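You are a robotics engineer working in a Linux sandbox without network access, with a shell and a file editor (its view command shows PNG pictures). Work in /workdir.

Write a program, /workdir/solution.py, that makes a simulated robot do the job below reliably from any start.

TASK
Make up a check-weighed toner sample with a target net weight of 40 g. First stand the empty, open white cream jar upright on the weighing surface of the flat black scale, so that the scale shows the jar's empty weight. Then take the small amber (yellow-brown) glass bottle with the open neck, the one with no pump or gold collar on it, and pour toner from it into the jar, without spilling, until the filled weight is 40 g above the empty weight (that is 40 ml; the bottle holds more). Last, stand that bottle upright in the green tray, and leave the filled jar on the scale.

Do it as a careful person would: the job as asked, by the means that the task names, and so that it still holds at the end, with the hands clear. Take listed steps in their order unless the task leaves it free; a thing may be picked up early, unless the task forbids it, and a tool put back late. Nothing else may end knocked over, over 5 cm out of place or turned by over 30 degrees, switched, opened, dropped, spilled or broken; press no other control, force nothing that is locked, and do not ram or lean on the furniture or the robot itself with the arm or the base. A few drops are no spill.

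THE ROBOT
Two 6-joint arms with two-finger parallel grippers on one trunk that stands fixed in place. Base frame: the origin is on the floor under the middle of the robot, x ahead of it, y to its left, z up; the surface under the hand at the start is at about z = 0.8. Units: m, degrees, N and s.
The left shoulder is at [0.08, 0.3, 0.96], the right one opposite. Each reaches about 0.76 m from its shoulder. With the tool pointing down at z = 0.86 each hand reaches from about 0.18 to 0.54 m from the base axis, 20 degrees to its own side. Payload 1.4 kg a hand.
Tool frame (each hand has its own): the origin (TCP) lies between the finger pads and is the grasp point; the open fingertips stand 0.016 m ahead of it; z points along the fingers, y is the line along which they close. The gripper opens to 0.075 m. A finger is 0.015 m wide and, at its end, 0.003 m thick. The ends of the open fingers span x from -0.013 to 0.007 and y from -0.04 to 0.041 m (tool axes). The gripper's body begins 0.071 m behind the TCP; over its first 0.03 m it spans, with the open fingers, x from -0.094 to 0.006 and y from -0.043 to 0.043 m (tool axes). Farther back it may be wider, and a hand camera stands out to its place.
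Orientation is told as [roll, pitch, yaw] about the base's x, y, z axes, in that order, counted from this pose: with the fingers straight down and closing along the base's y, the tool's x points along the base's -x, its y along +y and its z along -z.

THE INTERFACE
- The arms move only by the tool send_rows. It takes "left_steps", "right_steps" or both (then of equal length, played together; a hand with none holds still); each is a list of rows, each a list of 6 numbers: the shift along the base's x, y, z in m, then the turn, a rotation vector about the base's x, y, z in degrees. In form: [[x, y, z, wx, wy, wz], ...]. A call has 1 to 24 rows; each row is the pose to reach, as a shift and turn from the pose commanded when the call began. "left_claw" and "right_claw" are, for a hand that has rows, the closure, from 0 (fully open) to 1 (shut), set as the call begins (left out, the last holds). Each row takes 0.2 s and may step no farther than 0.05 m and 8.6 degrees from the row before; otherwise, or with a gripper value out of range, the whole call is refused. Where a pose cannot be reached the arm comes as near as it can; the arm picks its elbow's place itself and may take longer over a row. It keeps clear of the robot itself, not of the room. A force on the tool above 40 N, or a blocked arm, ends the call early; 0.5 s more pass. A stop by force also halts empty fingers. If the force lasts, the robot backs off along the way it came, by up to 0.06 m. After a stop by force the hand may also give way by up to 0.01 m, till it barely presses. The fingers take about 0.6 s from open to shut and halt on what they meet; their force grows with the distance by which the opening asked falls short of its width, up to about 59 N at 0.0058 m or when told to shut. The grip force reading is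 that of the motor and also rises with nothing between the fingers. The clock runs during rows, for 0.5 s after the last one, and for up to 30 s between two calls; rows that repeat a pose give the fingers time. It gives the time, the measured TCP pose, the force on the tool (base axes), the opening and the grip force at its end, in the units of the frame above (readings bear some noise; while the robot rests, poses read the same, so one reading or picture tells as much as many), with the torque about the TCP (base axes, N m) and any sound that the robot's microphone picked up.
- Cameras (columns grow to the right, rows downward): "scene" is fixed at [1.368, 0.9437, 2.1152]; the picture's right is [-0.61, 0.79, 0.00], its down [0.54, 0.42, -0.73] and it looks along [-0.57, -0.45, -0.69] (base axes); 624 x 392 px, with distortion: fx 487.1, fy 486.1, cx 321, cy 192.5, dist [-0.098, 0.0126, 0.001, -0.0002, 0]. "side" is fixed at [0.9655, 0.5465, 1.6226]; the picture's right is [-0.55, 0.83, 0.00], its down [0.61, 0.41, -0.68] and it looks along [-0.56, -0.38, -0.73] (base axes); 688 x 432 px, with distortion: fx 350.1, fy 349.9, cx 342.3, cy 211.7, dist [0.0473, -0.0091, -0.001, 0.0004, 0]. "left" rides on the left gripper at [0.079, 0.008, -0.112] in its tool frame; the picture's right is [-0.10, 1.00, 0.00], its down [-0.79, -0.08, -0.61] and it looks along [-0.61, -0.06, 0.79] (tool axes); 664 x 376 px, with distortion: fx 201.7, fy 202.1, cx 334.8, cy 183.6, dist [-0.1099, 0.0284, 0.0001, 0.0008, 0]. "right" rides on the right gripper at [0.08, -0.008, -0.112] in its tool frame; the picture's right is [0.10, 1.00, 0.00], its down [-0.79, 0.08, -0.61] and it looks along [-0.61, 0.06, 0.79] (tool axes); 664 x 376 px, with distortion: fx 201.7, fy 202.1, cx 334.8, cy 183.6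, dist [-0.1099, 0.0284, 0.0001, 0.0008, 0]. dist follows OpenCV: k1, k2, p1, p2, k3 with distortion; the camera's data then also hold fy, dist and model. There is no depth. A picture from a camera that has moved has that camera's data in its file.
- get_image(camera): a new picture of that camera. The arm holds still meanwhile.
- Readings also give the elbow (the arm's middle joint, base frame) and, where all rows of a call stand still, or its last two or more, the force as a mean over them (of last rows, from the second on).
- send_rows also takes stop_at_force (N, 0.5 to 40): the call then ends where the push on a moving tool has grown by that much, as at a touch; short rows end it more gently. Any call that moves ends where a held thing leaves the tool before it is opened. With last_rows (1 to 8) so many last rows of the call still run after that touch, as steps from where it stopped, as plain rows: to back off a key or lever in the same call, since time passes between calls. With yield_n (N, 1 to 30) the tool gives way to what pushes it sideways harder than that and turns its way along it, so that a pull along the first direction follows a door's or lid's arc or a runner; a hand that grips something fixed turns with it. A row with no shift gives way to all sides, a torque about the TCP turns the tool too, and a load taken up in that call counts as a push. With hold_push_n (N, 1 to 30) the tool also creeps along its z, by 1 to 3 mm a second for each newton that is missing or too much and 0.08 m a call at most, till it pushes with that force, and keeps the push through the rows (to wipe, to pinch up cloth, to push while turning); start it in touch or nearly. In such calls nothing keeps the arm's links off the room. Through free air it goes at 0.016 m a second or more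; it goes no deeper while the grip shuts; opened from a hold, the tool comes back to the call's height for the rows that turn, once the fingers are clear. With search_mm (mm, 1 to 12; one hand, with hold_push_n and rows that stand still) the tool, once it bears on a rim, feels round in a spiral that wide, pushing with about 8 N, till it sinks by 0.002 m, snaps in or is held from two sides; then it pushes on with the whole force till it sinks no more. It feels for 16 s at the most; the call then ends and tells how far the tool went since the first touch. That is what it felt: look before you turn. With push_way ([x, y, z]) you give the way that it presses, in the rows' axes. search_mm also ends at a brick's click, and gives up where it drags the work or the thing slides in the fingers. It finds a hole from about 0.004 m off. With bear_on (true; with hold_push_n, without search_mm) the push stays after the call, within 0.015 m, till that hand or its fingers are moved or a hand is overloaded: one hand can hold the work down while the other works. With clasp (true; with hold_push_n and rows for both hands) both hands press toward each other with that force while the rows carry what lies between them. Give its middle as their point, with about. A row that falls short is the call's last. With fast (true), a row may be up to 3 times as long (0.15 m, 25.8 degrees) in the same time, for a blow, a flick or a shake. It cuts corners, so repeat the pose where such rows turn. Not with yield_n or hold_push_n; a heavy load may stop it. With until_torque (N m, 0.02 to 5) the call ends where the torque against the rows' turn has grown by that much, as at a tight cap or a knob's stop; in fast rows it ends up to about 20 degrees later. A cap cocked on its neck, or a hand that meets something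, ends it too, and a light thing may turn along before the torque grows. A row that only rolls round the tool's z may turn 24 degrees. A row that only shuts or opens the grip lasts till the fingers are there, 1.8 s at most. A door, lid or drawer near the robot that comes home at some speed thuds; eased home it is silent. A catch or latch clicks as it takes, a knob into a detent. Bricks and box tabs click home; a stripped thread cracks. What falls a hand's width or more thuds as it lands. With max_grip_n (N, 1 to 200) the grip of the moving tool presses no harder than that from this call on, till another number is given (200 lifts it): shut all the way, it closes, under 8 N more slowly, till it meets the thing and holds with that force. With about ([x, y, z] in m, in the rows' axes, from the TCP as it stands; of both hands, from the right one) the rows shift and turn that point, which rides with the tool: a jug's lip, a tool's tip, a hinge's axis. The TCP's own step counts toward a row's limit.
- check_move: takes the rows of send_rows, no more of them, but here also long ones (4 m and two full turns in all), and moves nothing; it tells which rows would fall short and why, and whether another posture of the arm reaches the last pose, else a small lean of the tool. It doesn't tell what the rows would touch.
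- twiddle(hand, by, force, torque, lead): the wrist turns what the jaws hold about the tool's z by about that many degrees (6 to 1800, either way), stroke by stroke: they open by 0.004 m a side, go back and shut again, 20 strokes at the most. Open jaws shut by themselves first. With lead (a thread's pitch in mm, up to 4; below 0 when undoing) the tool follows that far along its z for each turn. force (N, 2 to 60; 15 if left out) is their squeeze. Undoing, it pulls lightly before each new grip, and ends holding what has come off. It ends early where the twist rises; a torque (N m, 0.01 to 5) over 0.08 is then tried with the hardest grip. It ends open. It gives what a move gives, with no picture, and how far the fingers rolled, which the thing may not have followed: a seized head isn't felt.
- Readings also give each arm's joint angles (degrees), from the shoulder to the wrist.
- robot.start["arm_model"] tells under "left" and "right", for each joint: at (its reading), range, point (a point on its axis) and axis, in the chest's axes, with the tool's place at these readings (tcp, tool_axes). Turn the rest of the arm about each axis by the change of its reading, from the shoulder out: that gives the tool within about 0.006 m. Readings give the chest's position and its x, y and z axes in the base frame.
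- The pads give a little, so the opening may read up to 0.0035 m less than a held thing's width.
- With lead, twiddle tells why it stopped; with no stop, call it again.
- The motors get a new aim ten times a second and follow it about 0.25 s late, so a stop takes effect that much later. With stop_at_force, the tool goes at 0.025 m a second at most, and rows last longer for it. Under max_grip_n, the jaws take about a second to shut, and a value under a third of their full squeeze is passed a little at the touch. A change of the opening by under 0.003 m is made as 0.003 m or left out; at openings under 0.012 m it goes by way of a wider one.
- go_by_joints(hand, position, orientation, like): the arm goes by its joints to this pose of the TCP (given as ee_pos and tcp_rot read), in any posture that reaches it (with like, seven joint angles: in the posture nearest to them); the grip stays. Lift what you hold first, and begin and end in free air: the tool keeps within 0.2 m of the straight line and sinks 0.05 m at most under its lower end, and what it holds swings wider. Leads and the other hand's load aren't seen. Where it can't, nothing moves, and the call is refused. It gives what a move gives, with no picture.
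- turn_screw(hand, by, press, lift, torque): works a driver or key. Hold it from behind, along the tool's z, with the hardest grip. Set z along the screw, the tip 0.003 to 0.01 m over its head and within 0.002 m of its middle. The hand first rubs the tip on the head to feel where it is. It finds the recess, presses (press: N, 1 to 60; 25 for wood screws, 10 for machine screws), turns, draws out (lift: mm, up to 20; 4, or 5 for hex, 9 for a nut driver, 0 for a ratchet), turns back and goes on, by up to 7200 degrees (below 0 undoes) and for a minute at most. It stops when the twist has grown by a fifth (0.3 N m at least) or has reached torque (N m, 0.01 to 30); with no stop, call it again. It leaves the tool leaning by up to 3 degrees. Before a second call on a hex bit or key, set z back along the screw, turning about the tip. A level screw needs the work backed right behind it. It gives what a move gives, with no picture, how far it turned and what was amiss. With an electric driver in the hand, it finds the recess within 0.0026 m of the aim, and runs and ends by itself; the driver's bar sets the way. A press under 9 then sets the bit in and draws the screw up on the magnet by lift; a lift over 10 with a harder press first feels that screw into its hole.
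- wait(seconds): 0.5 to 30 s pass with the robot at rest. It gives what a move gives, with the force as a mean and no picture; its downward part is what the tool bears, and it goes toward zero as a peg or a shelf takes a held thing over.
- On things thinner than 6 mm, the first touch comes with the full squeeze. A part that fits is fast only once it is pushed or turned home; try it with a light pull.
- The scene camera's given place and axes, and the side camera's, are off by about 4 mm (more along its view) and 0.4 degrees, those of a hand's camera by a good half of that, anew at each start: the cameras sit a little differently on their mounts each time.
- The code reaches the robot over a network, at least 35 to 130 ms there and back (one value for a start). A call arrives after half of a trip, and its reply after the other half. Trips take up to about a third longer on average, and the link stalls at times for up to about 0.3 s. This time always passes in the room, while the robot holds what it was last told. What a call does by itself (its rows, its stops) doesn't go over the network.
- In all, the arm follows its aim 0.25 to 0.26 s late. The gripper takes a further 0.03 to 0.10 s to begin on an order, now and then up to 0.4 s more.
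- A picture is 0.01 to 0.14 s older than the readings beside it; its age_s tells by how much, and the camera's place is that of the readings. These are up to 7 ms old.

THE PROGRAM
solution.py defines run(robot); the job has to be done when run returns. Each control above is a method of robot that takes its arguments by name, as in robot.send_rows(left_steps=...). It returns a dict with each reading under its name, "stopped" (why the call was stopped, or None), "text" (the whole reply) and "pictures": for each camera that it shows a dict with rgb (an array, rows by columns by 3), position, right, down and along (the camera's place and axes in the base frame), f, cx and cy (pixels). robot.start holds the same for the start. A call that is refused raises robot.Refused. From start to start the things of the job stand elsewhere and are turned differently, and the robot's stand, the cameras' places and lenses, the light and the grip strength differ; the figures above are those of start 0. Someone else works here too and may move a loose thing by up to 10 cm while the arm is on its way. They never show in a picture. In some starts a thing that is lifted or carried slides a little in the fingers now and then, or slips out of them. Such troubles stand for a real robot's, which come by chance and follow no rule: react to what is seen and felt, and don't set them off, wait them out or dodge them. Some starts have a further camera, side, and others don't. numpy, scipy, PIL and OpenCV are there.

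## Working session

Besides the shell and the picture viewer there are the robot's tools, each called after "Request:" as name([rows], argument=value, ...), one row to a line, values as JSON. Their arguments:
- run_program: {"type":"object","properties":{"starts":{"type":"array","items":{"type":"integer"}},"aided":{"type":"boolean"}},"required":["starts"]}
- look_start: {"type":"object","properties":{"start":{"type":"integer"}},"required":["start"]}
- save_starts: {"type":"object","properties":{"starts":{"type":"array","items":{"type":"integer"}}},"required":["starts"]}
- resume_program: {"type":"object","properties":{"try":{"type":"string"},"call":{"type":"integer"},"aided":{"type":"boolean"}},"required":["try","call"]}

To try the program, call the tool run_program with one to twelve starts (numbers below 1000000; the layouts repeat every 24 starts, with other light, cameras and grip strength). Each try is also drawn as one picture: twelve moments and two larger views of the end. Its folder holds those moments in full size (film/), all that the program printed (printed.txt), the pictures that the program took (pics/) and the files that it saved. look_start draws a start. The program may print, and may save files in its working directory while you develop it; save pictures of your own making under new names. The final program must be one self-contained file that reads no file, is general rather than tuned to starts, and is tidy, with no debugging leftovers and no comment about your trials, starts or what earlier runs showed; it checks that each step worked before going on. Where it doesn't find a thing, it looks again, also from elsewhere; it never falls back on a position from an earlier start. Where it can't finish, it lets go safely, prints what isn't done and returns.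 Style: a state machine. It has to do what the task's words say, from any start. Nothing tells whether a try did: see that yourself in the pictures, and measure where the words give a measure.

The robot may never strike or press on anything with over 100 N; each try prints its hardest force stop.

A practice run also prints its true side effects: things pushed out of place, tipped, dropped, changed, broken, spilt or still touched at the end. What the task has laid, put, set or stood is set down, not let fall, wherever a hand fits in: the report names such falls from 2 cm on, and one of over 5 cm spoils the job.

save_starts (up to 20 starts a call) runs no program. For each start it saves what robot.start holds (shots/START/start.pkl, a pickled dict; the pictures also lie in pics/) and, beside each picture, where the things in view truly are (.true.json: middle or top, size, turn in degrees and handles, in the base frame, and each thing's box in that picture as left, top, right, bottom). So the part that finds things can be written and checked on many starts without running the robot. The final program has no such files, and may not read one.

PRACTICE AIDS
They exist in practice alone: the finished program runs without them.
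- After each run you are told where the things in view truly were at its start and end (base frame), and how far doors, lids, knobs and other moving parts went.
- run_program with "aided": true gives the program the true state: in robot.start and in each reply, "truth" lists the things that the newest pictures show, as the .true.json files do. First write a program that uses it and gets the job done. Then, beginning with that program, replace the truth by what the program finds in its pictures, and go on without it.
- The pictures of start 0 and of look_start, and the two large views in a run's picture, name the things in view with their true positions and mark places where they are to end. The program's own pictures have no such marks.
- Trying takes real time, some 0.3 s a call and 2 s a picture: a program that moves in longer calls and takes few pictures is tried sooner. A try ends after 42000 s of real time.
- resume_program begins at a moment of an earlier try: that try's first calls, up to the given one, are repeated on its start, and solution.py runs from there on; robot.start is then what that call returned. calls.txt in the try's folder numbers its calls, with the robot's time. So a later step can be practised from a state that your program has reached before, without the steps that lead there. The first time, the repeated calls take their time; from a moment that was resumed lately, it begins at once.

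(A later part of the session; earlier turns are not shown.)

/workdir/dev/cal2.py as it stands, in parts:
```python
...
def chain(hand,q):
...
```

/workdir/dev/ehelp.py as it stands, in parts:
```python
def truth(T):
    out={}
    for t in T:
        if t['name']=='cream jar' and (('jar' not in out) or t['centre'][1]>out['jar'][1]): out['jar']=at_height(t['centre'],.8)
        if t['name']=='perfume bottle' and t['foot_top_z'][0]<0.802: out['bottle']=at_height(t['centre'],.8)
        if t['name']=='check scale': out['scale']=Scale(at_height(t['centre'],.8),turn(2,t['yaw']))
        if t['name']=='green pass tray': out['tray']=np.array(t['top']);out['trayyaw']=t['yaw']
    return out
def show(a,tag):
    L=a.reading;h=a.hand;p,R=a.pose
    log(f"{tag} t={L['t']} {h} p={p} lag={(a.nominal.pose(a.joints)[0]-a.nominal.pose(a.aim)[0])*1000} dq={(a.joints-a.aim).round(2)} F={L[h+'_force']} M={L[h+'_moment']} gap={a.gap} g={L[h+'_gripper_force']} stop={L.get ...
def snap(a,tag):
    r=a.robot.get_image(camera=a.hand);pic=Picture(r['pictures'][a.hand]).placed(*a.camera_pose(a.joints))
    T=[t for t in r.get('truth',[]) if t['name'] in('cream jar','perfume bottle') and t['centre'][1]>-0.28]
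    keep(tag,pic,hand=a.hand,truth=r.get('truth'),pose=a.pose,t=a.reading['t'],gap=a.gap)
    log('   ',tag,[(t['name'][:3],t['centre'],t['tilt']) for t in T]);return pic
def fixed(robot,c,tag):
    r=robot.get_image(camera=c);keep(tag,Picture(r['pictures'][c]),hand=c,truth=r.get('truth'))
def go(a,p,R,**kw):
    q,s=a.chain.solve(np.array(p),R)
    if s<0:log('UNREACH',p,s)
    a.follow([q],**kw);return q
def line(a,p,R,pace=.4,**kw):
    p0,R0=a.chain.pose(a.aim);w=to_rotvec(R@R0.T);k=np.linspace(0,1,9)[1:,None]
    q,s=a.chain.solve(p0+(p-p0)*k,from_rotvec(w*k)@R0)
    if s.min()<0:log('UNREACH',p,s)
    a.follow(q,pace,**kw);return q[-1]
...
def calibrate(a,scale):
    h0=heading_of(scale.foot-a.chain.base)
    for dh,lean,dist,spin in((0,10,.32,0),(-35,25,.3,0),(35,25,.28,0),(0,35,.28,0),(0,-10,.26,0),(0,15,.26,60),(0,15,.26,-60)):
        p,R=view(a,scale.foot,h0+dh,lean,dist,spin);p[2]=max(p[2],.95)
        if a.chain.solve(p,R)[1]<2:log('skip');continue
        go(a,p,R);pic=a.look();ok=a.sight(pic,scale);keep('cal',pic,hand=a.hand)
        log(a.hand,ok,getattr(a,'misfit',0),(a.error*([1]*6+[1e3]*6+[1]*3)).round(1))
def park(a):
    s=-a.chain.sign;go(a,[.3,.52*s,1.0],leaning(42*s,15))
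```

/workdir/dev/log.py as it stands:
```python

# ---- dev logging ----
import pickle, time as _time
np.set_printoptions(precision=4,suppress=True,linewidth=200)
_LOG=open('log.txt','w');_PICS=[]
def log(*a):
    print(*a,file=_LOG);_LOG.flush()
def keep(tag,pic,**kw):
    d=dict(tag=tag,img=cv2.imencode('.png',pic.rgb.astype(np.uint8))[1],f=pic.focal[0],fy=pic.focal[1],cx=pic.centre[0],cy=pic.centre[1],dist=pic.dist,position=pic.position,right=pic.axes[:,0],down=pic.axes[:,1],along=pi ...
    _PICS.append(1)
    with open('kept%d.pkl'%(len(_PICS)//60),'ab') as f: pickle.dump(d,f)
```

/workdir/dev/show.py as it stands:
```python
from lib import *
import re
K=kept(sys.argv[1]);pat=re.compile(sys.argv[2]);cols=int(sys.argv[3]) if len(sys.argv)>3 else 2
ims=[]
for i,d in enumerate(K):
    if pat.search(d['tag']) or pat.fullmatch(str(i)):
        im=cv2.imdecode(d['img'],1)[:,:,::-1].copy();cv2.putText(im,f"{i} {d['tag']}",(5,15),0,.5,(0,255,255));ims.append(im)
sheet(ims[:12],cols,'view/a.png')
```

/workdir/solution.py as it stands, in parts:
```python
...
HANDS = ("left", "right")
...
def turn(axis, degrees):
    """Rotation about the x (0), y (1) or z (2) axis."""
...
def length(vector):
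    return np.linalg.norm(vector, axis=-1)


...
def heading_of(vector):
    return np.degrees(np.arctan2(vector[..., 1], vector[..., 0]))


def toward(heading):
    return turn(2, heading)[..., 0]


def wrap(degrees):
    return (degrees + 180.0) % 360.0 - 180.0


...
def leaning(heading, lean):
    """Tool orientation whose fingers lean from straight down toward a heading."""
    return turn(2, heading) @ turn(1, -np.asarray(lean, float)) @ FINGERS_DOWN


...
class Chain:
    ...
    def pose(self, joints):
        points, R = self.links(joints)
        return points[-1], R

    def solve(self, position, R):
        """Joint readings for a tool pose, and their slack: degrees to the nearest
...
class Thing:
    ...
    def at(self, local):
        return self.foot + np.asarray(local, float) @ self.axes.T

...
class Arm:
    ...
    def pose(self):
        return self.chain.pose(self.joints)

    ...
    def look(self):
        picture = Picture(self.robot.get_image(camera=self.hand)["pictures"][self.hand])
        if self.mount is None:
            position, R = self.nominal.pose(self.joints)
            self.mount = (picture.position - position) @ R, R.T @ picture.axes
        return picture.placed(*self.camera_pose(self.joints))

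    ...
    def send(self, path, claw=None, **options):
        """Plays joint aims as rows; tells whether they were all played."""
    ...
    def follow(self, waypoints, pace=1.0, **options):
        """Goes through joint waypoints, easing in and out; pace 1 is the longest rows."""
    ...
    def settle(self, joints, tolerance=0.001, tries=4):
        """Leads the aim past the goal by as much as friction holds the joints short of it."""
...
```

Request:
run_program(starts=[14], aided=true)

```text
start 14: the program ran to its end; ended at 254 s after 275 calls; force stops 0; side effects: spilled 23 ml or g; something was spilt; picture: runs/008_start14/film.png
truly, at the start (base frame, m): cream jar middle [0.481, -0.262, 0.828], turned 162.0 degrees; check scale pan top [0.506, 0.076, 0.818], turned -93.0 degrees; perfume bottle middle [0.577, 0.315, 0.844], turned 143.0 degrees; green pass tray top [0.725, 0.11, 0.804], turned 97.0 degrees; check scale middle [0.488, 0.077, 0.809], turned -93.0 degrees; perfume bottle middle [0.652, -0.374, 0.848], turned 69.0 degrees; bottle collar middle [0.666, -0.229, 0.892], turned -123.0 degrees; check scale tare button middle [0.399, 0.027, 0.819], slid to -0.0 (shut 0.0, open 0.002); crimped bottle middle [0.666, -0.229, 0.851], turned -123.0 degrees; perfume bottle middle [0.645, -0.493, 0.848], turned 50.0 degrees; bottle tray middle [0.689, -0.436, 0.817], turned -93.0 degrees; bottle collar middle [0.673, -0.099, 0.892], turned -175.0 degrees; collar tray middle [0.704, -0.166, 0.817], turned -93.0 degrees; crimped bottle middle [0.673, -0.099, 0.851], turned -175.0 degrees; perfume bottle middle [0.732, -0.378, 0.848], turned 174.0 degrees; bottle collar middle [0.739, -0.168, 0.892], turned -17.0 degrees
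truly, at the end (base frame, m): cream jar middle [0.533, -0.183, 0.828], turned 168.0 degrees; check scale pan top [0.506, 0.076, 0.818], turned -93.0 degrees; perfume bottle middle [0.695, 0.11, 0.848], turned 129.0 degrees; green pass tray top [0.725, 0.11, 0.804], turned 97.0 degrees; jar lid middle [0.627, -0.643, 0.851], turned 57.0 degrees; perfume bottle middle [0.645, -0.493, 0.848], turned 50.0 degrees; cream jar middle [0.627, -0.643, 0.828], turned 57.0 degrees; perfume bottle middle [0.652, -0.374, 0.848], turned 69.0 degrees; bottle tray middle [0.689, -0.436, 0.817], turned -93.0 degrees
truly, parts that move: check scale tare button slides from 0 (shut) to 2 (open) mm: -0 at the start, -0 to -0 on the way, -0 at the end
```

```bash
cd /workdir && grep -v "pour [0-9]* [abc]" runs/008_start14/log.txt | grep -v "^left_\|^right_" | cut -c1-230; python3 dev/show.py 008_start14 'bottle (pre|at|lift|30|55|78|90|102)|pour 90 a|tray 12' 3
```

```text
skip
left True 0.029798857432881697 [-0.1 -0.1 -0.1 -1.5  1.4  0.  -6.1  1.   0.1  0.1 -0.1 -0.  -0.  -0.   0. ]
left True 0.7014609844196339 [-0.2 -0.  -0.1 -1.3  1.3 -0.3 -8.9 -1.3  0.3  0.5  2.  -0.2 -0.2 -0.  -0.1]
left True 1.4343985911931378 [-0.2 -0.1  0.  -1.3  1.3 -0.4 -9.  -2.1 -0.5  0.6  1.7 -0.4 -0.2 -0.  -0.1]
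skip
left True 0.9559533355557003 [-0.4 -0.1  0.1 -1.4  1.2 -0.5 -9.7 -3.6 -0.6  0.5  2.3 -0.5 -0.2 -0.1 -0.1]
left True 0.9957298029335838 [-0.4 -0.2  0.  -1.2  1.1 -0.6 -9.1 -4.3 -0.9  1.   2.4 -0.3 -0.2 -0.1 -0.1]
skip
right True 0.012315269117829005 [ 0.   0.1  0.1 -0.7 -0.1  1.  -2.1  1.1 -6.   0.1  0.   0.2 -0.   0.   0. ]
right True 0.8680315589924896 [ 0.   0.1  0.1 -0.4 -0.2  1.  -2.9  0.1 -6.  -1.   1.7  0.8 -0.1 -0.1 -0. ]
right True 0.9344278759735216 [-0.1  0.2  0.  -0.6 -0.2  1.  -3.9 -0.  -5.1 -1.2  1.7  0.8 -0.1 -0.1 -0. ]
skip
skip
skip
pre t=46.0 right p=[ 0.4366 -0.2669  0.9099] lag=[ 0.4564 -0.9103 -0.0592] dq=[-0.2   0.34 -0.5   0.51 -0.15 -0.11] F=[2.3, 0.8, 2.0] M=[-0.03, 0.09, 0.01] gap=0.075 g=0.0 stop=None
pre settled t=48.3 right p=[ 0.4357 -0.2657  0.9095] lag=[-0.4515 -0.2381 -3.1407] dq=[-0.22  0.62 -0.21  0.28 -0.5  -0.21] F=[-0.3, -0.5, -1.1] M=[0.03, 0.02, 0.05] gap=0.075 g=0.0 stop=None
    jar pre [('cre', [0.481, -0.262, 0.828], 0), ('per', [0.577, 0.315, 0.844], 0)]
near t=52.9 right p=[ 0.4544 -0.2649  0.879 ] lag=[-0.7988 -0.4816 -1.4729] dq=[-0.15  0.19  0.    0.14 -0.23 -0.07] F=[-0.7, -0.3, -0.7] M=[0.03, -0.05, 0.01] gap=0.075 g=0.0 stop=None
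    jar near [('cre', [0.533, -0.183, 0.828], 0), ('per', [0.577, 0.315, 0.844], 0)]
at t=55.4 right p=[ 0.4772 -0.2625  0.8329] lag=[-3.8451 -0.4877  0.8548] dq=[-0.03 -0.62  0.57  0.39 -0.07 -0.14] F=[-3.2, -0.3, 0.1] M=[0.02, 0.06, -0.01] gap=0.075 g=0.1 stop=None
at settled t=58.4 right p=[ 0.4798 -0.2617  0.8301] lag=[ 1.6001 -0.4279  0.7597] dq=[-0.05  0.04 -0.17 -0.14  0.06 -0.07] F=[3.6, 0.7, 0.6] M=[-0.02, 0.02, 0.0] gap=0.075 g=0.0 stop=None
    jar at [('cre', [0.533, -0.183, 0.828], 0), ('per', [0.577, 0.315, 0.844], 0)]
shut t=62.2 right p=[ 0.4789 -0.2619  0.8293] lag=[ 0.7001 -0.6279 -0.0403] dq=[-0.06  0.08 -0.09 -0.06  0.05 -0.08] F=[1.2, 0.0, 0.0] M=[-0.01, -0.01, -0.02] gap=0.0 g=35.0 stop=None
t: 62.2
right joints allow a turn about the tool's z of: [120.0, -120.0]
chest position: [0.0, -0.0001, 0.96]
chest axes: [[1.0, 0.0, 0.0], [0.0, 1.0, 0.0], [0.0, 0.0, 1.0]]
    jar shut [('cre', [0.533, -0.183, 0.828], 0), ('per', [0.577, 0.315, 0.844], 0)]
lift t=64.1 right p=[ 0.4795 -0.2622  0.8853] lag=[-1.5219 -0.1675 -6.6599] dq=[ 0.04  0.64  0.52 -0.51  0.12  0.01] F=[2.1, -0.4, -1.1] M=[0.0, -0.01, 0.03] gap=0.0 g=35.0 stop=None
    jar lift [('cre', [0.533, -0.183, 0.828], 0), ('per', [0.577, 0.315, 0.844], 0)]
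over t=67.7 right p=[0.5075 0.0756 0.8969] lag=[ 1.4796 -0.4336  6.9226] dq=[-0.03 -0.42 -0.56  0.33  0.45  0.46] F=[6.6, 5.6, 1.5] M=[-0.02, 0.08, -0.03] gap=0.0 g=34.5 stop=None
over10 t=72.0 right p=[0.5062 0.0761 0.8592] lag=[ -0.7613  -1.7715 -11.1355] dq=[-0.1   0.96  0.35 -0.28 -0.    0.14] F=[-1.4, -0.9, -3.2] M=[0.05, -0.01, -0.01] gap=0.0 g=34.6 stop=None
    jar over [('cre', [0.533, -0.183, 0.828], 0), ('per', [0.577, 0.315, 0.844], 0)]
down t=73.2 right p=[0.5061 0.0763 0.8595] lag=[-0.8688 -1.5778 -8.3356] dq=[-0.07  1.05 -0.46  0.45  0.01  0.16] F=[6.9, 5.1, 0.5] M=[-0.04, 0.06, -0.02] gap=0.0 g=34.8 stop=None
    down [('cre', [0.533, -0.183, 0.828], 0), ('per', [0.577, 0.315, 0.844], 0)]
down t=74.4 right p=[0.5066 0.0768 0.8581] lag=[-0.3762 -1.084  -7.2357] dq=[-0.04  1.22 -1.    0.71  0.13  0.19] F=[7.3, 4.5, 0.5] M=[-0.02, 0.02, -0.01] gap=0.0 g=34.7 stop=None
    down [('cre', [0.533, -0.183, 0.828], 0), ('per', [0.577, 0.315, 0.844], 0)]
down t=75.6 right p=[0.5058 0.0766 0.8562] lag=[-1.0836 -1.2902 -6.6358] dq=[-0.01  0.72 -0.15  0.26  0.14  0.22] F=[5.5, 5.0, 0.8] M=[-0.06, 0.06, -0.01] gap=0.0 g=34.6 stop=None
    down [('cre', [0.533, -0.183, 0.828], 0), ('per', [0.577, 0.315, 0.844], 0)]
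down t=77.0 right p=[0.5055 0.0765 0.8528] lag=[-1.391  -1.3964 -7.5358] dq=[ 0.01  0.77 -0.08  0.24  0.15  0.23] F=[-1.3, -2.0, 0.3] M=[-0.01, 0.02, 0.0] gap=0.0 g=34.9 stop=None
    down [('cre', [0.533, -0.183, 0.828], 0), ('per', [0.577, 0.315, 0.844], 0)]
down t=78.4 right p=[0.5059 0.0769 0.8523] lag=[-0.9984 -1.0026 -5.5359] dq=[ 0.01  0.68 -0.28  0.34  0.15  0.24] F=[5.0, 4.6, 0.4] M=[-0.03, 0.03, 0.04] gap=0.0 g=33.9 stop=None
    down [('cre', [0.533, -0.183, 0.828], 0), ('per', [0.577, 0.315, 0.844], 0)]
down t=79.6 right p=[0.5065 0.077  0.8516] lag=[-0.4057 -0.9088 -3.7359] dq=[-0.02  0.73 -0.76  0.66  0.13  0.21] F=[5.8, 4.4, 0.5] M=[-0.03, 0.04, 0.02] gap=0.0 g=34.2 stop=None
    down [('cre', [0.533, -0.183, 0.828], 0), ('per', [0.577, 0.315, 0.844], 0)]
down t=80.8 right p=[0.5063 0.0771 0.8488] lag=[-0.6131 -0.8149 -4.0359] dq=[ 0.    0.69 -0.61  0.56  0.14  0.23] F=[5.7, 4.4, 1.5] M=[-0.02, 0.05, 0.0] gap=0.0 g=34.8 stop=None
    down [('cre', [0.533, -0.183, 0.828], 0), ('per', [0.577, 0.315, 0.844], 0)]
down t=82.0 right p=[0.5064 0.0772 0.8467] lag=[-0.5204 -0.7211 -3.6359] dq=[ 0.    0.74 -0.81  0.7   0.14  0.23] F=[4.5, 3.9, 0.1] M=[-0.03, 0.02, 0.01] gap=0.0 g=35.0 stop=None
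    down [('cre', [0.533, -0.183, 0.828], 0), ('per', [0.577, 0.315, 0.844], 0)]
down t=83.2 right p=[0.5061 0.0769 0.8433] lag=[-0.8276 -1.0272 -4.5358] dq=[-0.    0.57 -0.27  0.34  0.14  0.22] F=[5.2, 4.2, 0.6] M=[-0.01, 0.06, -0.01] gap=0.0 g=35.0 stop=None
    down [('cre', [0.533, -0.183, 0.828], 0), ('per', [0.577, 0.315, 0.844], 0)]
open t=85.7 right p=[0.5063 0.0765 0.8429] lag=[-0.6276 -1.4272 -4.9358] dq=[-0.08  0.7  -0.47  0.5   0.    0.16] F=[-0.7, -0.4, 0.9] M=[0.0, 0.0, -0.02] gap=0.075 g=0.0 stop=None
    jar left [('cre', [0.533, -0.183, 0.828], 0), ('per', [0.577, 0.315, 0.844], 0)]
reader t=89.8 right p=[ 0.3954 -0.0119  0.9161] lag=[ 0.3738  0.0112 -5.4507] dq=[-0.06  0.58  0.28 -0.44 -0.08 -0.04] F=[-2.7, -3.3, -1.9] M=[0.1, -0.01, 0.08] gap=0.075 g=0.0 stop=None
    display jar [('cre', [0.533, -0.183, 0.828], 0), ('per', [0.577, 0.315, 0.844], 0)]
pre t=97.1 left p=[0.5169 0.3126 0.8967] lag=[-0.7667  0.4442  0.3393] dq=[ 0.08 -0.17  0.11  0.11  0.38 -0.02] F=[-1.5, 0.3, 0.0] M=[-0.02, 0.03, -0.03] gap=0.075 g=0.0 stop=None
    bottle pre [('cre', [0.533, -0.183, 0.828], 0), ('per', [0.577, 0.315, 0.844], 0)]
at t=99.7 left p=[0.5738 0.3159 0.8464] lag=[-3.2421  0.9242  1.4796] dq=[-0.1  -0.63  0.3   0.82  0.03 -0.04] F=[-5.9, -0.7, 2.7] M=[0.01, 0.12, 0.03] gap=0.075 g=0.0 stop=None
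at settled t=102.7 left p=[0.5765 0.315  0.844 ] lag=[-0.2533  0.8294  3.4858] dq=[-0.03 -0.61  0.4  -0.25  0.18 -0.03] F=[-2.0, 0.2, 0.6] M=[0.01, -0.05, -0.02] gap=0.075 g=0.0 stop=None
    bottle at [('cre', [0.533, -0.183, 0.828], 0), ('per', [0.577, 0.315, 0.844], 0)]
shut t=104.9 left p=[0.5762 0.3146 0.8434] lag=[-0.5533  0.4294  2.9858] dq=[-0.05 -0.54  0.3  -0.02  0.01  0.09] F=[-0.3, 0.1, 0.2] M=[-0.01, -0.06, -0.01] gap=0.0417 g=35.8 stop=None
    bottle shut [('cre', [0.533, -0.183, 0.828], 0), ('per', [0.578, 0.312, 0.844], 0)]
lift t=107.3 left p=[0.5693 0.3144 0.9243] lag=[ -7.9117  -0.5866 -20.443 ] dq=[ 0.01  1.24  1.3   0.34 -0.04  0.14] F=[-0.8, 0.7, -4.4] M=[0.0, -0.06, -0.03] gap=0.0417 g=36.0 stop=None
    bottle lift [('cre', [0.533, -0.183, 0.828], 0), ('per', [0.571, 0.312, 0.924], 3)]
[]
az 70
UNREACH [0.4942 0.0437 0.9308] -17.044419198508265
SHORT None [('left hand out of reach, approached as far as the arm can', 'row 19 (row 19: the arm would meet the other arm; short by 0.01 m and 3.0 degrees)')]
    bottle 30 [('cre', [0.533, -0.183, 0.828], 0), ('per', [0.512, 0.144, 0.917], 26)]
UNREACH [0.4903 0.033  0.8859] [-4.7471 -5.9109 -6.4921 -6.3098 -5.2878 -3.5551 -1.3129  1.2946]
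SHORT None [('left hand out of reach, approached as far as the arm can', 'row 2 (row 2: the arm would meet the other arm; short by 0.006 m and 2.0 degrees)')]
SHORT None [('left hand out of reach, approached as far as the arm can', 'row 1 (row 1: the arm would meet the other arm; short by 0.022 m and 2.0 degrees)')]
SHORT None [('left hand out of reach, approached as far as the arm can', 'row 1 (row 1: the arm would meet the other arm; short by 0.022 m and 2.0 degrees)')]
SHORT None [('left hand out of reach, approached as far as the arm can', 'row 1 (row 1: the arm would meet the other arm; short by 0.022 m and 2.0 degrees)')]
SHORT None [('left hand out of reach, approached as far as the arm can', 'row 1 (row 1: the arm would meet the other arm; short by 0.022 m and 2.0 degrees)')]
    bottle 55 [('cre', [0.533, -0.183, 0.828], 0), ('per', [0.511, 0.143, 0.915], 26)]
    pour 55 [('cre', [0.533, -0.183, 0.828], 0), ('per', [0.511, 0.143, 0.915], 26)]
pour 62 t=117.8 left p=[0.4995 0.1264 0.8951] lag=[-4.4227 -9.3268 -6.9927] dq=[ 1.09 -0.81  3.12 -1.93 -0.34  1.86] F=[-9.9, 16.7, -4.6] M=[-0.98, -0.11, -0.54] gap=0.0417 g=35.6 stop=None
pour 64 t=122.2 left p=[0.5007 0.1258 0.8938] lag=[-2.1665 -8.9951 -7.0664] dq=[ 1.23 -0.77  3.04 -2.35  0.41  1.93] F=[3.4, 10.9, -0.8] M=[-0.87, -0.13, -0.61] gap=0.0415 g=35.2 stop=None
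pour 66 t=126.7 left p=[0.4977 0.1225 0.8878] lag=[ -4.2159 -11.2139 -11.6963] dq=[ 1.32 -0.81  4.2  -3.05 -0.24  2.47] F=[-0.3, 11.7, -2.7] M=[-0.91, -0.1, -0.57] gap=0.0415 g=35.4 stop=None
    bottle 66 [('cre', [0.533, -0.183, 0.828], 0), ('per', [0.501, 0.126, 0.888], 37)]
pour 68 t=131.2 left p=[0.4972 0.12   0.8847] lag=[ -3.6697 -12.5862 -13.4846] dq=[ 1.41 -0.9   4.78 -3.79 -0.36  2.63] F=[7.0, 8.1, -1.3] M=[-0.95, -0.08, -0.57] gap=0.0415 g=35.5 stop=None
pour 70 t=135.7 left p=[0.4967 0.117  0.881 ] lag=[ -3.1269 -14.5152 -16.0335] dq=[ 1.55 -1.12  5.76 -4.91 -0.5   2.88] F=[15.9, 5.6, -0.9] M=[-1.01, 0.08, -0.54] gap=0.0415 g=35.6 stop=None
pour 72 t=140.1 left p=[0.496  0.1143 0.8787] lag=[ -2.7862 -16.004  -17.2449] dq=[ 1.6  -1.08  6.01 -5.34 -0.81  3.17] F=[-11.1, 15.6, -6.6] M=[-0.88, -0.18, -0.54] gap=0.0415 g=35.7 stop=None
    bottle 72 [('cre', [0.533, -0.183, 0.828], 0), ('per', [0.499, 0.117, 0.878], 44)]
pour 74 t=144.6 left p=[0.4953 0.1114 0.8768] lag=[ -2.3461 -17.6559 -18.1208] dq=[ 1.75 -1.44  6.86 -6.26 -0.87  3.59] F=[14.7, 4.8, -1.7] M=[-0.91, -0.11, -0.42] gap=0.0415 g=35.9 stop=None
pour 76 t=149.0 left p=[0.4946 0.109  0.8754] lag=[ -2.0052 -18.7741 -18.5634] dq=[ 1.88 -1.82  7.66 -7.03 -0.81  4.14] F=[-0.6, 10.5, -4.1] M=[-0.83, -0.19, -0.41] gap=0.0415 g=35.9 stop=None
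pour 78 t=153.4 left p=[0.4955 0.1069 0.8758] lag=[ -0.0617 -19.6621 -17.2747] dq=[ 2.1  -1.83  7.25 -7.2  -0.28  4.33] F=[2.0, 8.3, -3.6] M=[-0.77, -0.19, -0.45] gap=0.0415 g=35.5 stop=None
    bottle 78 [('cre', [0.533, -0.183, 0.828], 0), ('per', [0.499, 0.11, 0.876], 49)]
pour 80 t=158.0 left p=[0.4945 0.1041 0.8741] lag=[ -0.0138 -21.1232 -18.0568] dq=[ 2.08 -2.21  8.23 -8.18 -0.83  4.4 ] F=[-7.2, 11.1, -5.4] M=[-0.68, -0.31, -0.41] gap=0.0415 g=35.3 stop=None
pour 82 t=162.4 left p=[0.494  0.1016 0.8744] lag=[  0.6407 -22.2611 -17.0118] dq=[ 2.25 -2.4   8.3  -8.43 -0.66  4.9 ] F=[0.4, 9.1, -3.4] M=[-0.81, -0.22, -0.38] gap=0.0415 g=35.3 stop=None
pour 84 t=166.9 left p=[0.4921 0.0979 0.8721] lag=[ -0.1957 -24.5792 -18.6422] dq=[ 2.38 -2.53  9.03 -9.16 -1.17  5.07] F=[-11.7, 12.1, -6.2] M=[-0.8, -0.1, -0.3] gap=0.0415 g=36.1 stop=None
    bottle 84 [('cre', [0.533, -0.183, 0.828], 0), ('per', [0.495, 0.1, 0.872], 56)]
pour 86 t=171.4 left p=[0.4912 0.0949 0.8713] lag=[  0.0795 -26.1814 -18.7502] dq=[  2.5   -3.09  10.12 -10.3   -1.36   5.33] F=[1.9, 8.7, -4.8] M=[-0.74, -0.19, -0.32] gap=0.0415 g=35.8 stop=None
pour 88 t=175.9 left p=[0.4899 0.0919 0.871 ] lag=[ -0.1306 -27.6715 -18.5388] dq=[  2.62  -3.25  10.44 -10.72  -1.59   5.38] F=[-0.9, 7.4, -4.0] M=[-0.76, -0.24, -0.31] gap=0.0415 g=35.5 stop=None
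pour 90 t=180.5 left p=[0.4891 0.0877 0.8707] lag=[  0.2775 -30.4536 -18.4107] dq=[  2.82  -3.48  10.95 -11.51  -1.97   5.8 ] F=[1.0, 7.8, -3.3] M=[-0.71, -0.26, -0.33] gap=0.0415 g=36.0 stop=None
    bottle 90 [('cre', [0.533, -0.183, 0.828], 0), ('per', [0.492, 0.09, 0.87], 62)]
pour 92 t=185.0 left p=[0.4866 0.0844 0.87  ] lag=[ -0.9924 -32.3319 -18.6694] dq=[  2.97  -3.92  11.97 -12.3   -2.38   6.13] F=[-3.8, 8.1, -5.4] M=[-0.72, -0.34, -0.22] gap=0.0415 g=35.8 stop=None
pour 94 t=189.5 left p=[0.4826 0.0767 0.8755] lag=[ -3.7357 -38.5109 -12.8187] dq=[  3.31  -4.43  12.25 -12.31  -4.06   6.07] F=[-7.0, 8.0, -5.2] M=[-0.65, -0.37, -0.22] gap=0.0415 g=35.4 stop=None
pour 96 t=193.9 left p=[0.4804 0.0715 0.8777] lag=[ -4.6474 -42.1956 -10.3631] dq=[  3.6   -5.    13.04 -13.06  -4.75   6.46] F=[-3.5, 6.4, -2.3] M=[-0.54, -0.36, -0.17] gap=0.0415 g=35.6 stop=None
    bottle 96 [('cre', [0.533, -0.183, 0.828], 0), ('per', [0.483, 0.074, 0.877], 71)]
pour 98 t=198.7 left p=[0.4779 0.0677 0.8769] lag=[ -5.8216 -44.591  -11.0078] dq=[  3.9   -4.75  12.89 -12.98  -4.97   6.68] F=[-9.7, 7.5, -3.8] M=[-0.53, -0.39, -0.19] gap=0.0415 g=36.1 stop=None
pour 100 t=203.3 left p=[0.4773 0.0655 0.8783] lag=[ -5.0517 -45.4029  -9.6592] dq=[  3.97  -5.51  14.05 -14.17  -5.11   7.13] F=[-6.5, 5.7, -3.1] M=[-0.47, -0.37, -0.13] gap=0.0415 g=35.8 stop=None
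pour 102 t=207.9 left p=[0.4765 0.062  0.8792] lag=[ -4.43   -47.4377  -8.9248] dq=[  4.23  -6.01  14.8  -15.12  -5.11   7.84] F=[-4.7, 4.4, -3.2] M=[-0.44, -0.46, -0.11] gap=0.0415 g=35.7 stop=None
    bottle 102 [('cre', [0.533, -0.183, 0.828], 0), ('per', [0.479, 0.064, 0.879], 77)]
pour 104 t=212.7 left p=[0.4731 0.0586 0.8793] lag=[ -6.2477 -49.5023  -9.0142] dq=[  4.48  -5.95  14.95 -15.05  -5.5    7.87] F=[-5.7, 4.0, -2.4] M=[-0.4, -0.35, -0.14] gap=0.0415 g=35.4 stop=None
pour 106 t=217.4 left p=[0.471  0.0552 0.8801] lag=[ -6.7946 -51.5048  -8.639 ] dq=[  4.73  -6.56  16.13 -16.08  -5.74   8.37] F=[-6.9, 4.0, -2.8] M=[-0.37, -0.41, -0.07] gap=0.0415 g=35.2 stop=None
pour 108 t=222.0 left p=[0.4694 0.0513 0.8825] lag=[ -6.6596 -54.0544  -6.714 ] dq=[  4.86  -7.29  17.51 -17.34  -6.65   8.89] F=[-2.6, 2.7, -2.1] M=[-0.29, -0.39, -0.04] gap=0.0415 g=35.1 stop=None
    bottle 108 [('cre', [0.533, -0.183, 0.828], 0), ('per', [0.472, 0.053, 0.882], 85)]
    done [('cre', [0.533, -0.183, 0.828], 0), ('per', [0.503, 0.116, 0.923], 33)]
UNREACH [0.4942 0.0437 0.9308] [ -4.4606  -9.9885 -14.1363 -14.8043 -15.4286 -16.0098 -16.5481 -17.0444]
SHORT None [('left hand out of reach, approached as far as the arm can', 'row 1 (row 1: the arm would meet the other arm; short by 0.005 m and 1.0 degrees)')]
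    done [('cre', [0.533, -0.183, 0.828], 0), ('per', [0.503, 0.116, 0.923], 33)]
UNREACH [0.695 0.11  0.949] -4.665034664115442
SHORT None [('left hand out of reach, approached as far as the arm can', "row 11 (row 11: the arm can't take that pose from this posture; short by 0.01 m and 4.0 degrees)")]
    tray over [('cre', [0.533, -0.183, 0.828], 0), ('per', [0.561, 0.059, 0.925], 34)]
over12 t=240.2 left p=[0.6937 0.1116 0.8525] lag=[ 16.7334   2.5011 -43.4189] dq=[-0.98  6.03 -1.18 -6.04 -1.36  0.  ] F=[-0.3, 0.9, -4.1] M=[-0.01, -0.02, -0.02] gap=0.0415 g=35.9 stop=None
    tray 12 [('cre', [0.533, -0.183, 0.828], 0), ('per', [0.694, 0.11, 0.849], 2)]
SHORT stopped in row 2 (left hand): the force on the tool changed by as much as was asked; the commanded pose now lies on the row's line, as far along as the tool got []
touch t=241.4 left p=[0.6932 0.1125 0.8511] lag=[0. 0. 0.] dq=[0. 0. 0. 0. 0. 0.] F=[0.4, -0.5, 0.6] M=[0.06, -0.02, 0.01] gap=0.0415 g=34.7 stop=stopped in row 2 (left hand): the force on the tool changed by as much as was asked;
t: 241.4
left joints allow a turn about the tool's z of: [120.0, -120.0]
chest position: [0.0, -0.0001, 0.96]
chest axes: [[1.0, 0.0, 0.0], [0.0, 1.0, 0.0], [0.0, 0.0, 1.0]]
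stopped in row 2 (left hand): the force on the tool changed by as much as was asked; the commanded pose now lies on the row's line, as far along as the tool got
    tray touch [('cre', [0.533, -0.183, 0.828], 0), ('per', [0.693, 0.11, 0.849], 2)]
hold t=242.4 left p=[0.6932 0.1125 0.8511] lag=[0. 0. 0.] dq=[0. 0. 0. 0. 0. 0.] F=[-0.1, -0.5, -0.3] M=[0.04, 0.15, 0.03] gap=0.0415 g=35.6 stop=None
open t=243.7 left p=[0.6931 0.1124 0.8514] lag=[-0.1 -0.1  0.3] dq=[ 0.01  0.11 -0.34  0.33  0.01  0.01] F=[-6.0, 2.0, -0.8] M=[0.0, -0.03, -0.03] gap=0.075 g=0.1 stop=None
back t=245.9 left p=[0.6271 0.1323 0.9016] lag=[ 0.148   0.6817 -7.2363] dq=[-0.08  0.95 -0.44  0.29 -0.06 -0.05] F=[12.3, -3.4, -0.3] M=[0.03, 0.07, 0.02] gap=0.075 g=0.1 stop=None
    tray left [('cre', [0.533, -0.183, 0.828], 0), ('per', [0.695, 0.11, 0.848], 0)]
park t=249.7 left p=[0.3043 0.5211 1.0002] lag=[4.2765 1.0625 0.175 ] dq=[ 0.48  0.49 -0.6  -0.31  0.41  0.58] F=[3.7, 2.0, 1.5] M=[0.03, 0.0, 0.03] gap=0.075 g=0.1 stop=None
```

View /workdir/view/a.png

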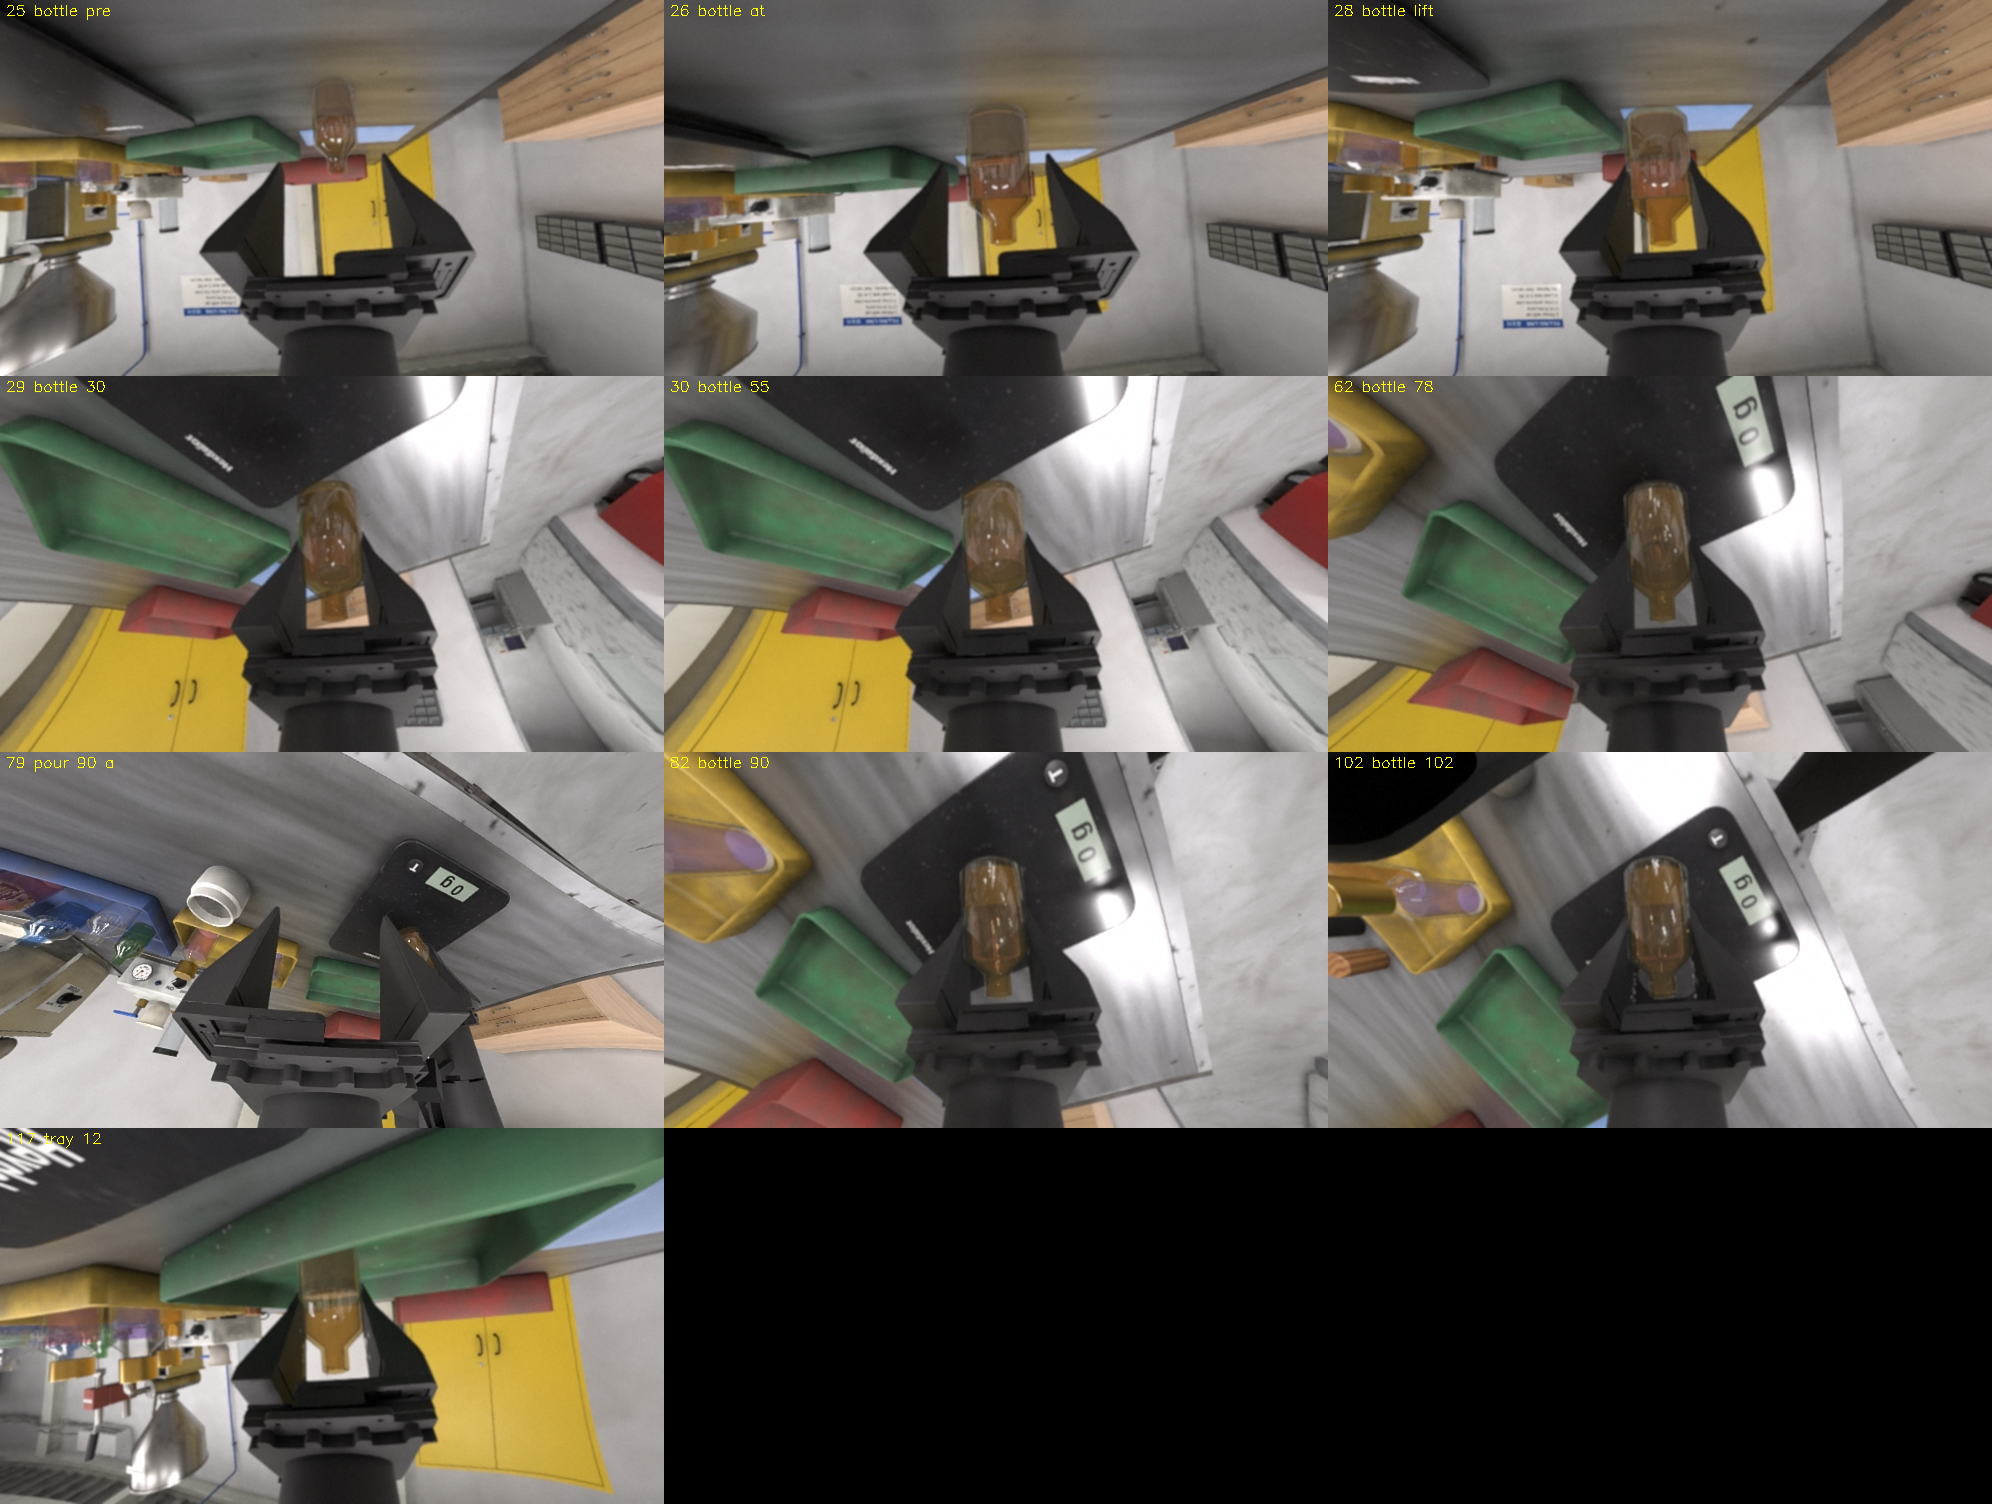

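```bash
cd /workdir
cat > dev/e6.py <<'E'
def run(robot):
    reading=dict(robot.start);T=truth(robot.start['truth']);scale=T['scale']
    L,Rr=arms=[Arm(robot,reading,h) for h in HANDS]
    for a in arms:
        a.look();p,R=a.pose;line(a,p+[0,0,.1],R,1);park(a)
    for a in arms:calibrate(a,scale);park(a)
    def pick(a,name,lean,h,n):
        for k in range(3):
            J=T[name];R=leaning(heading_of(J-a.chain.base),lean);g=J+[0,0,h]
            go(a,g-R[:,2]*.05+[0,0,.07],R);q=line(a,g-R[:,2]*.055,R);a.settle(q);snap(a,name+' near')
            T.update(truth(robot.get_image(camera='side')['truth']+robot.get_image(camera=a.hand)['truth']))
            if length(T[name]-J)<.003:break
            log('MOVED',name);line(a,g-R[:,2]*.05+[0,0,.07],R)
        q=line(a,g,R,.2);a.settle(q);snap(a,name+' at')
        a.send([a.aim]*3,claw=1,max_grip_n=n);show(a,'shut');snap(a,name+' shut')
        q=line(a,g+[0,0,.1],R);show(a,'lift');snap(a,name+' lift')
    def put(a,P,lean,h):
        R=leaning(heading_of(P-a.chain.base),lean);g=P+[0,0,h]
        go(a,g+[0,0,.07],R,pace=.6);q=line(a,g+[0,0,.02],R);show(a,'over')
        for k in range(9):
            p,R_=a.chain.pose(a.aim);a.send([a.chain.solve(p-[0,0,.004],R_)[0]]);show(a,'down');snap(a,'down')
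        a.send([a.aim]*3,claw=0);show(a,'open')
        p,R_=a.chain.pose(a.aim);line(a,p-R[:,2]*.09+[0,0,.02],R_);snap(a,'left it')
    P=scale.at(scale.PAN)
    pick(Rr,'jar',30,.032,25);put(Rr,P,30,.032)
    D=scale.at(scale.DISPLAY);go(Rr,D+[-.02,-.24,.14],leaning(20,20));snap(Rr,'reader')
    a=L;lean=50;pick(a,'bottle',lean,.045,40)
    def pour(th,up=0.022):
        A=az;lip=P+[0,0,.056+up]-toward(A)*.006;Rb=turn(2,A)@turn(1,th)
        return lip-Rb@[.008,0,.043],Rb@leaning(0,lean)
    best=[]
    for az in range(-180,180,5): best.append((min(a.chain.solve(*pour(th))[1] for th in range(55,110,5)),az))
    s,az=max(b for b in best if wrap(b[1]-heading_of(P-a.chain.base))>0);log('az',az,s)
    go(a,*pour(58,.07),pace=.5);snap(a,'bottle 30');q=line(a,*pour(60,.03));a.settle(q);snap(a,'bottle 55');snap(Rr,'reader 55');fixed(robot,'side','pour 55')
    bias=a.aim-q
    for th in np.arange(63,108,1.5):
        q=a.chain.solve(*pour(th))[0];a.send([q+bias]);show(a,f'pour {th}')
        snap(a,f'pour {th} a')
        for k in 'bc':reading.update(robot.wait(seconds=1.0));snap(a,f'pour {th} {k}')
        if th%6==0:snap(Rr,f'reader {th}')
    a.follow([a.chain.solve(*pour(th))[0]+bias for th in range(100,59,-5)],.8);snap(a,'done');line(a,*pour(58,.07));snap(Rr,'done')
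    put(a,T['tray']-[.03,0,0],lean,.045);park(a);park(Rr)
E
sed -i "s/len(_PICS)\/\/60/len(_PICS)\/\/80/" dev/log.py
cat src/*.py dev/log.py dev/ehelp.py dev/e6.py > solution.py
```

```text
(no output)
```

Request:
run_program(starts=[11,2], aided=true)

```text
start 11: the program ran to its end; ended at 284 s after 324 calls; force stops 0; side effects: spilled 6 ml or g; something was spilt; picture: runs/009_start11/film.png
truly, at the start (base frame, m): cream jar middle [0.341, -0.276, 0.828], turned 67.0 degrees; check scale pan top [0.423, -0.016, 0.818], turned -87.0 degrees; perfume bottle middle [0.469, 0.303, 0.844], turned 12.0 degrees; green pass tray top [0.701, -0.001, 0.804], turned -3.0 degrees; bottle collar middle [0.614, -0.303, 0.892], turned -117.0 degrees; crimped bottle middle [0.614, -0.303, 0.851], turned -117.0 degrees; bottle collar middle [0.608, -0.173, 0.892], turned -169.0 degrees; check scale tare button middle [0.322, -0.076, 0.819], slid to -0.0 (shut 0.0, open 0.002); crimped bottle middle [0.608, -0.173, 0.851], turned -169.0 degrees; perfume bottle middle [0.616, -0.448, 0.848], turned 75.0 degrees; collar tray middle [0.646, -0.236, 0.817], turned -87.0 degrees; wiping cloth middle [0.657, 0.285, 0.801], its own corners [[0.698, 0.387, 0.801], [0.696, 0.387, 0.803], [0.703, 0.189, 0.803], [0.705, 0.188, 0.801]], 54% lying open; bottle collar middle [0.681, -0.234, 0.892], turned -11.0 degrees; crimped bottle middle [0.681, -0.234, 0.851], turned -11.0 degrees; check scale middle [0.405, -0.017, 0.809], turned -87.0 degrees; perfume bottle middle [0.696, -0.444, 0.848], turned -180.0 degrees
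truly, at the end (base frame, m): cream jar middle [0.428, -0.014, 0.846], turned 104.0 degrees; perfume bottle middle [0.671, -0.01, 0.848], turned -21.0 degrees; green pass tray top [0.701, -0.001, 0.804], turned -3.0 degrees; perfume bottle middle [0.616, -0.448, 0.848], turned 75.0 degrees; perfume bottle middle [0.622, -0.568, 0.848], turned 56.0 degrees; bottle collar middle [0.614, -0.303, 0.892], turned -117.0 degrees; jar lid middle [0.619, -0.718, 0.851], turned 63.0 degrees; bottle tray middle [0.659, -0.506, 0.817], turned -87.0 degrees; crimped bottle middle [0.614, -0.303, 0.851], turned -117.0 degrees; cream jar middle [0.619, -0.718, 0.828], turned 63.0 degrees; perfume bottle middle [0.696, -0.444, 0.848], turned -180.0 degrees; perfume bottle middle [0.701, -0.564, 0.848], turned 119.0 degrees
truly, parts that move: check scale tare button slides from 0 (shut) to 2 (open) mm: -0 at the start, -0 to -0 on the way, -0 at the end

start 2: the program ran to its end; ended at 266 s after 310 calls; force stops 0; side effects: none; picture: runs/009_start2/film.png
truly, at the start (base frame, m): cream jar middle [0.452, -0.266, 0.828], turned -168.0 degrees; check scale pan top [0.483, 0.035, 0.818], turned -91.0 degrees; perfume bottle middle [0.494, 0.3, 0.844], turned -10.0 degrees; green pass tray top [0.75, 0.078, 0.804], turned 179.0 degrees; bottle collar middle [0.654, -0.264, 0.892], turned -121.0 degrees; crimped bottle middle [0.654, -0.264, 0.851], turned -121.0 degrees; perfume bottle middle [0.646, -0.409, 0.848], turned 71.0 degrees; check scale middle [0.465, 0.035, 0.809], turned -91.0 degrees; check scale tare button middle [0.378, -0.018, 0.819], slid to -0.0 (shut 0.0, open 0.002); bottle collar middle [0.657, -0.134, 0.892], turned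 -173.0 degrees; crimped bottle middle [0.657, -0.134, 0.851], turned -173.0 degrees; collar tray middle [0.69, -0.2, 0.817], turned -91.0 degrees; perfume bottle middle [0.643, -0.529, 0.848], turned 52.0 degrees; bottle tray middle [0.685, -0.47, 0.817], turned -91.0 degrees; bottle collar middle [0.725, -0.2, 0.892], turned -15.0 degrees; crimped bottle middle [0.725, -0.2, 0.851], turned -15.0 degrees
truly, at the end (base frame, m): cream jar middle [0.485, 0.035, 0.846], turned -132.0 degrees; check scale pan top [0.483, 0.035, 0.818], turned -91.0 degrees; perfume bottle middle [0.49, 0.3, 0.844], turned -7.0 degrees; green pass tray top [0.746, 0.099, 0.804], turned 177.0 degrees; pass tray middle [0.746, 0.099, 0.817], turned 177.0 degrees; wiping cloth middle [0.736, 0.32, 0.801], its own corners [[0.784, 0.419, 0.801], [0.782, 0.419, 0.803], [0.775, 0.221, 0.803], [0.778, 0.22, 0.801]], 54% lying open; check scale middle [0.465, 0.035, 0.809], turned -91.0 degrees; crimped bottle middle [0.657, -0.134, 0.851], turned -173.0 degrees; bottle collar middle [0.657, -0.134, 0.892], turned -173.0 degrees; reject bin middle [1.029, 0.243, 0.835], turned -91.0 degrees; crimped bottle middle [0.725, -0.2, 0.851], turned -15.0 degrees; collar tray middle [0.69, -0.2, 0.817], turned -91.0 degrees; bottle collar middle [0.725, -0.2, 0.892], turned -15.0 degrees; spare bottle cap middle [0.871, -0.163, 0.815], turned -141.0 degrees; check scale tare button middle [0.378, -0.018, 0.819], slid to -0.0 (shut 0.0, open 0.002); perfume bottle middle [0.643, -0.529, 0.848], turned 52.0 degrees
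truly, parts that move: check scale tare button slides from 0 (shut) to 2 (open) mm: -0 at the start, -0 to -0 on the way, -0 at the end
```

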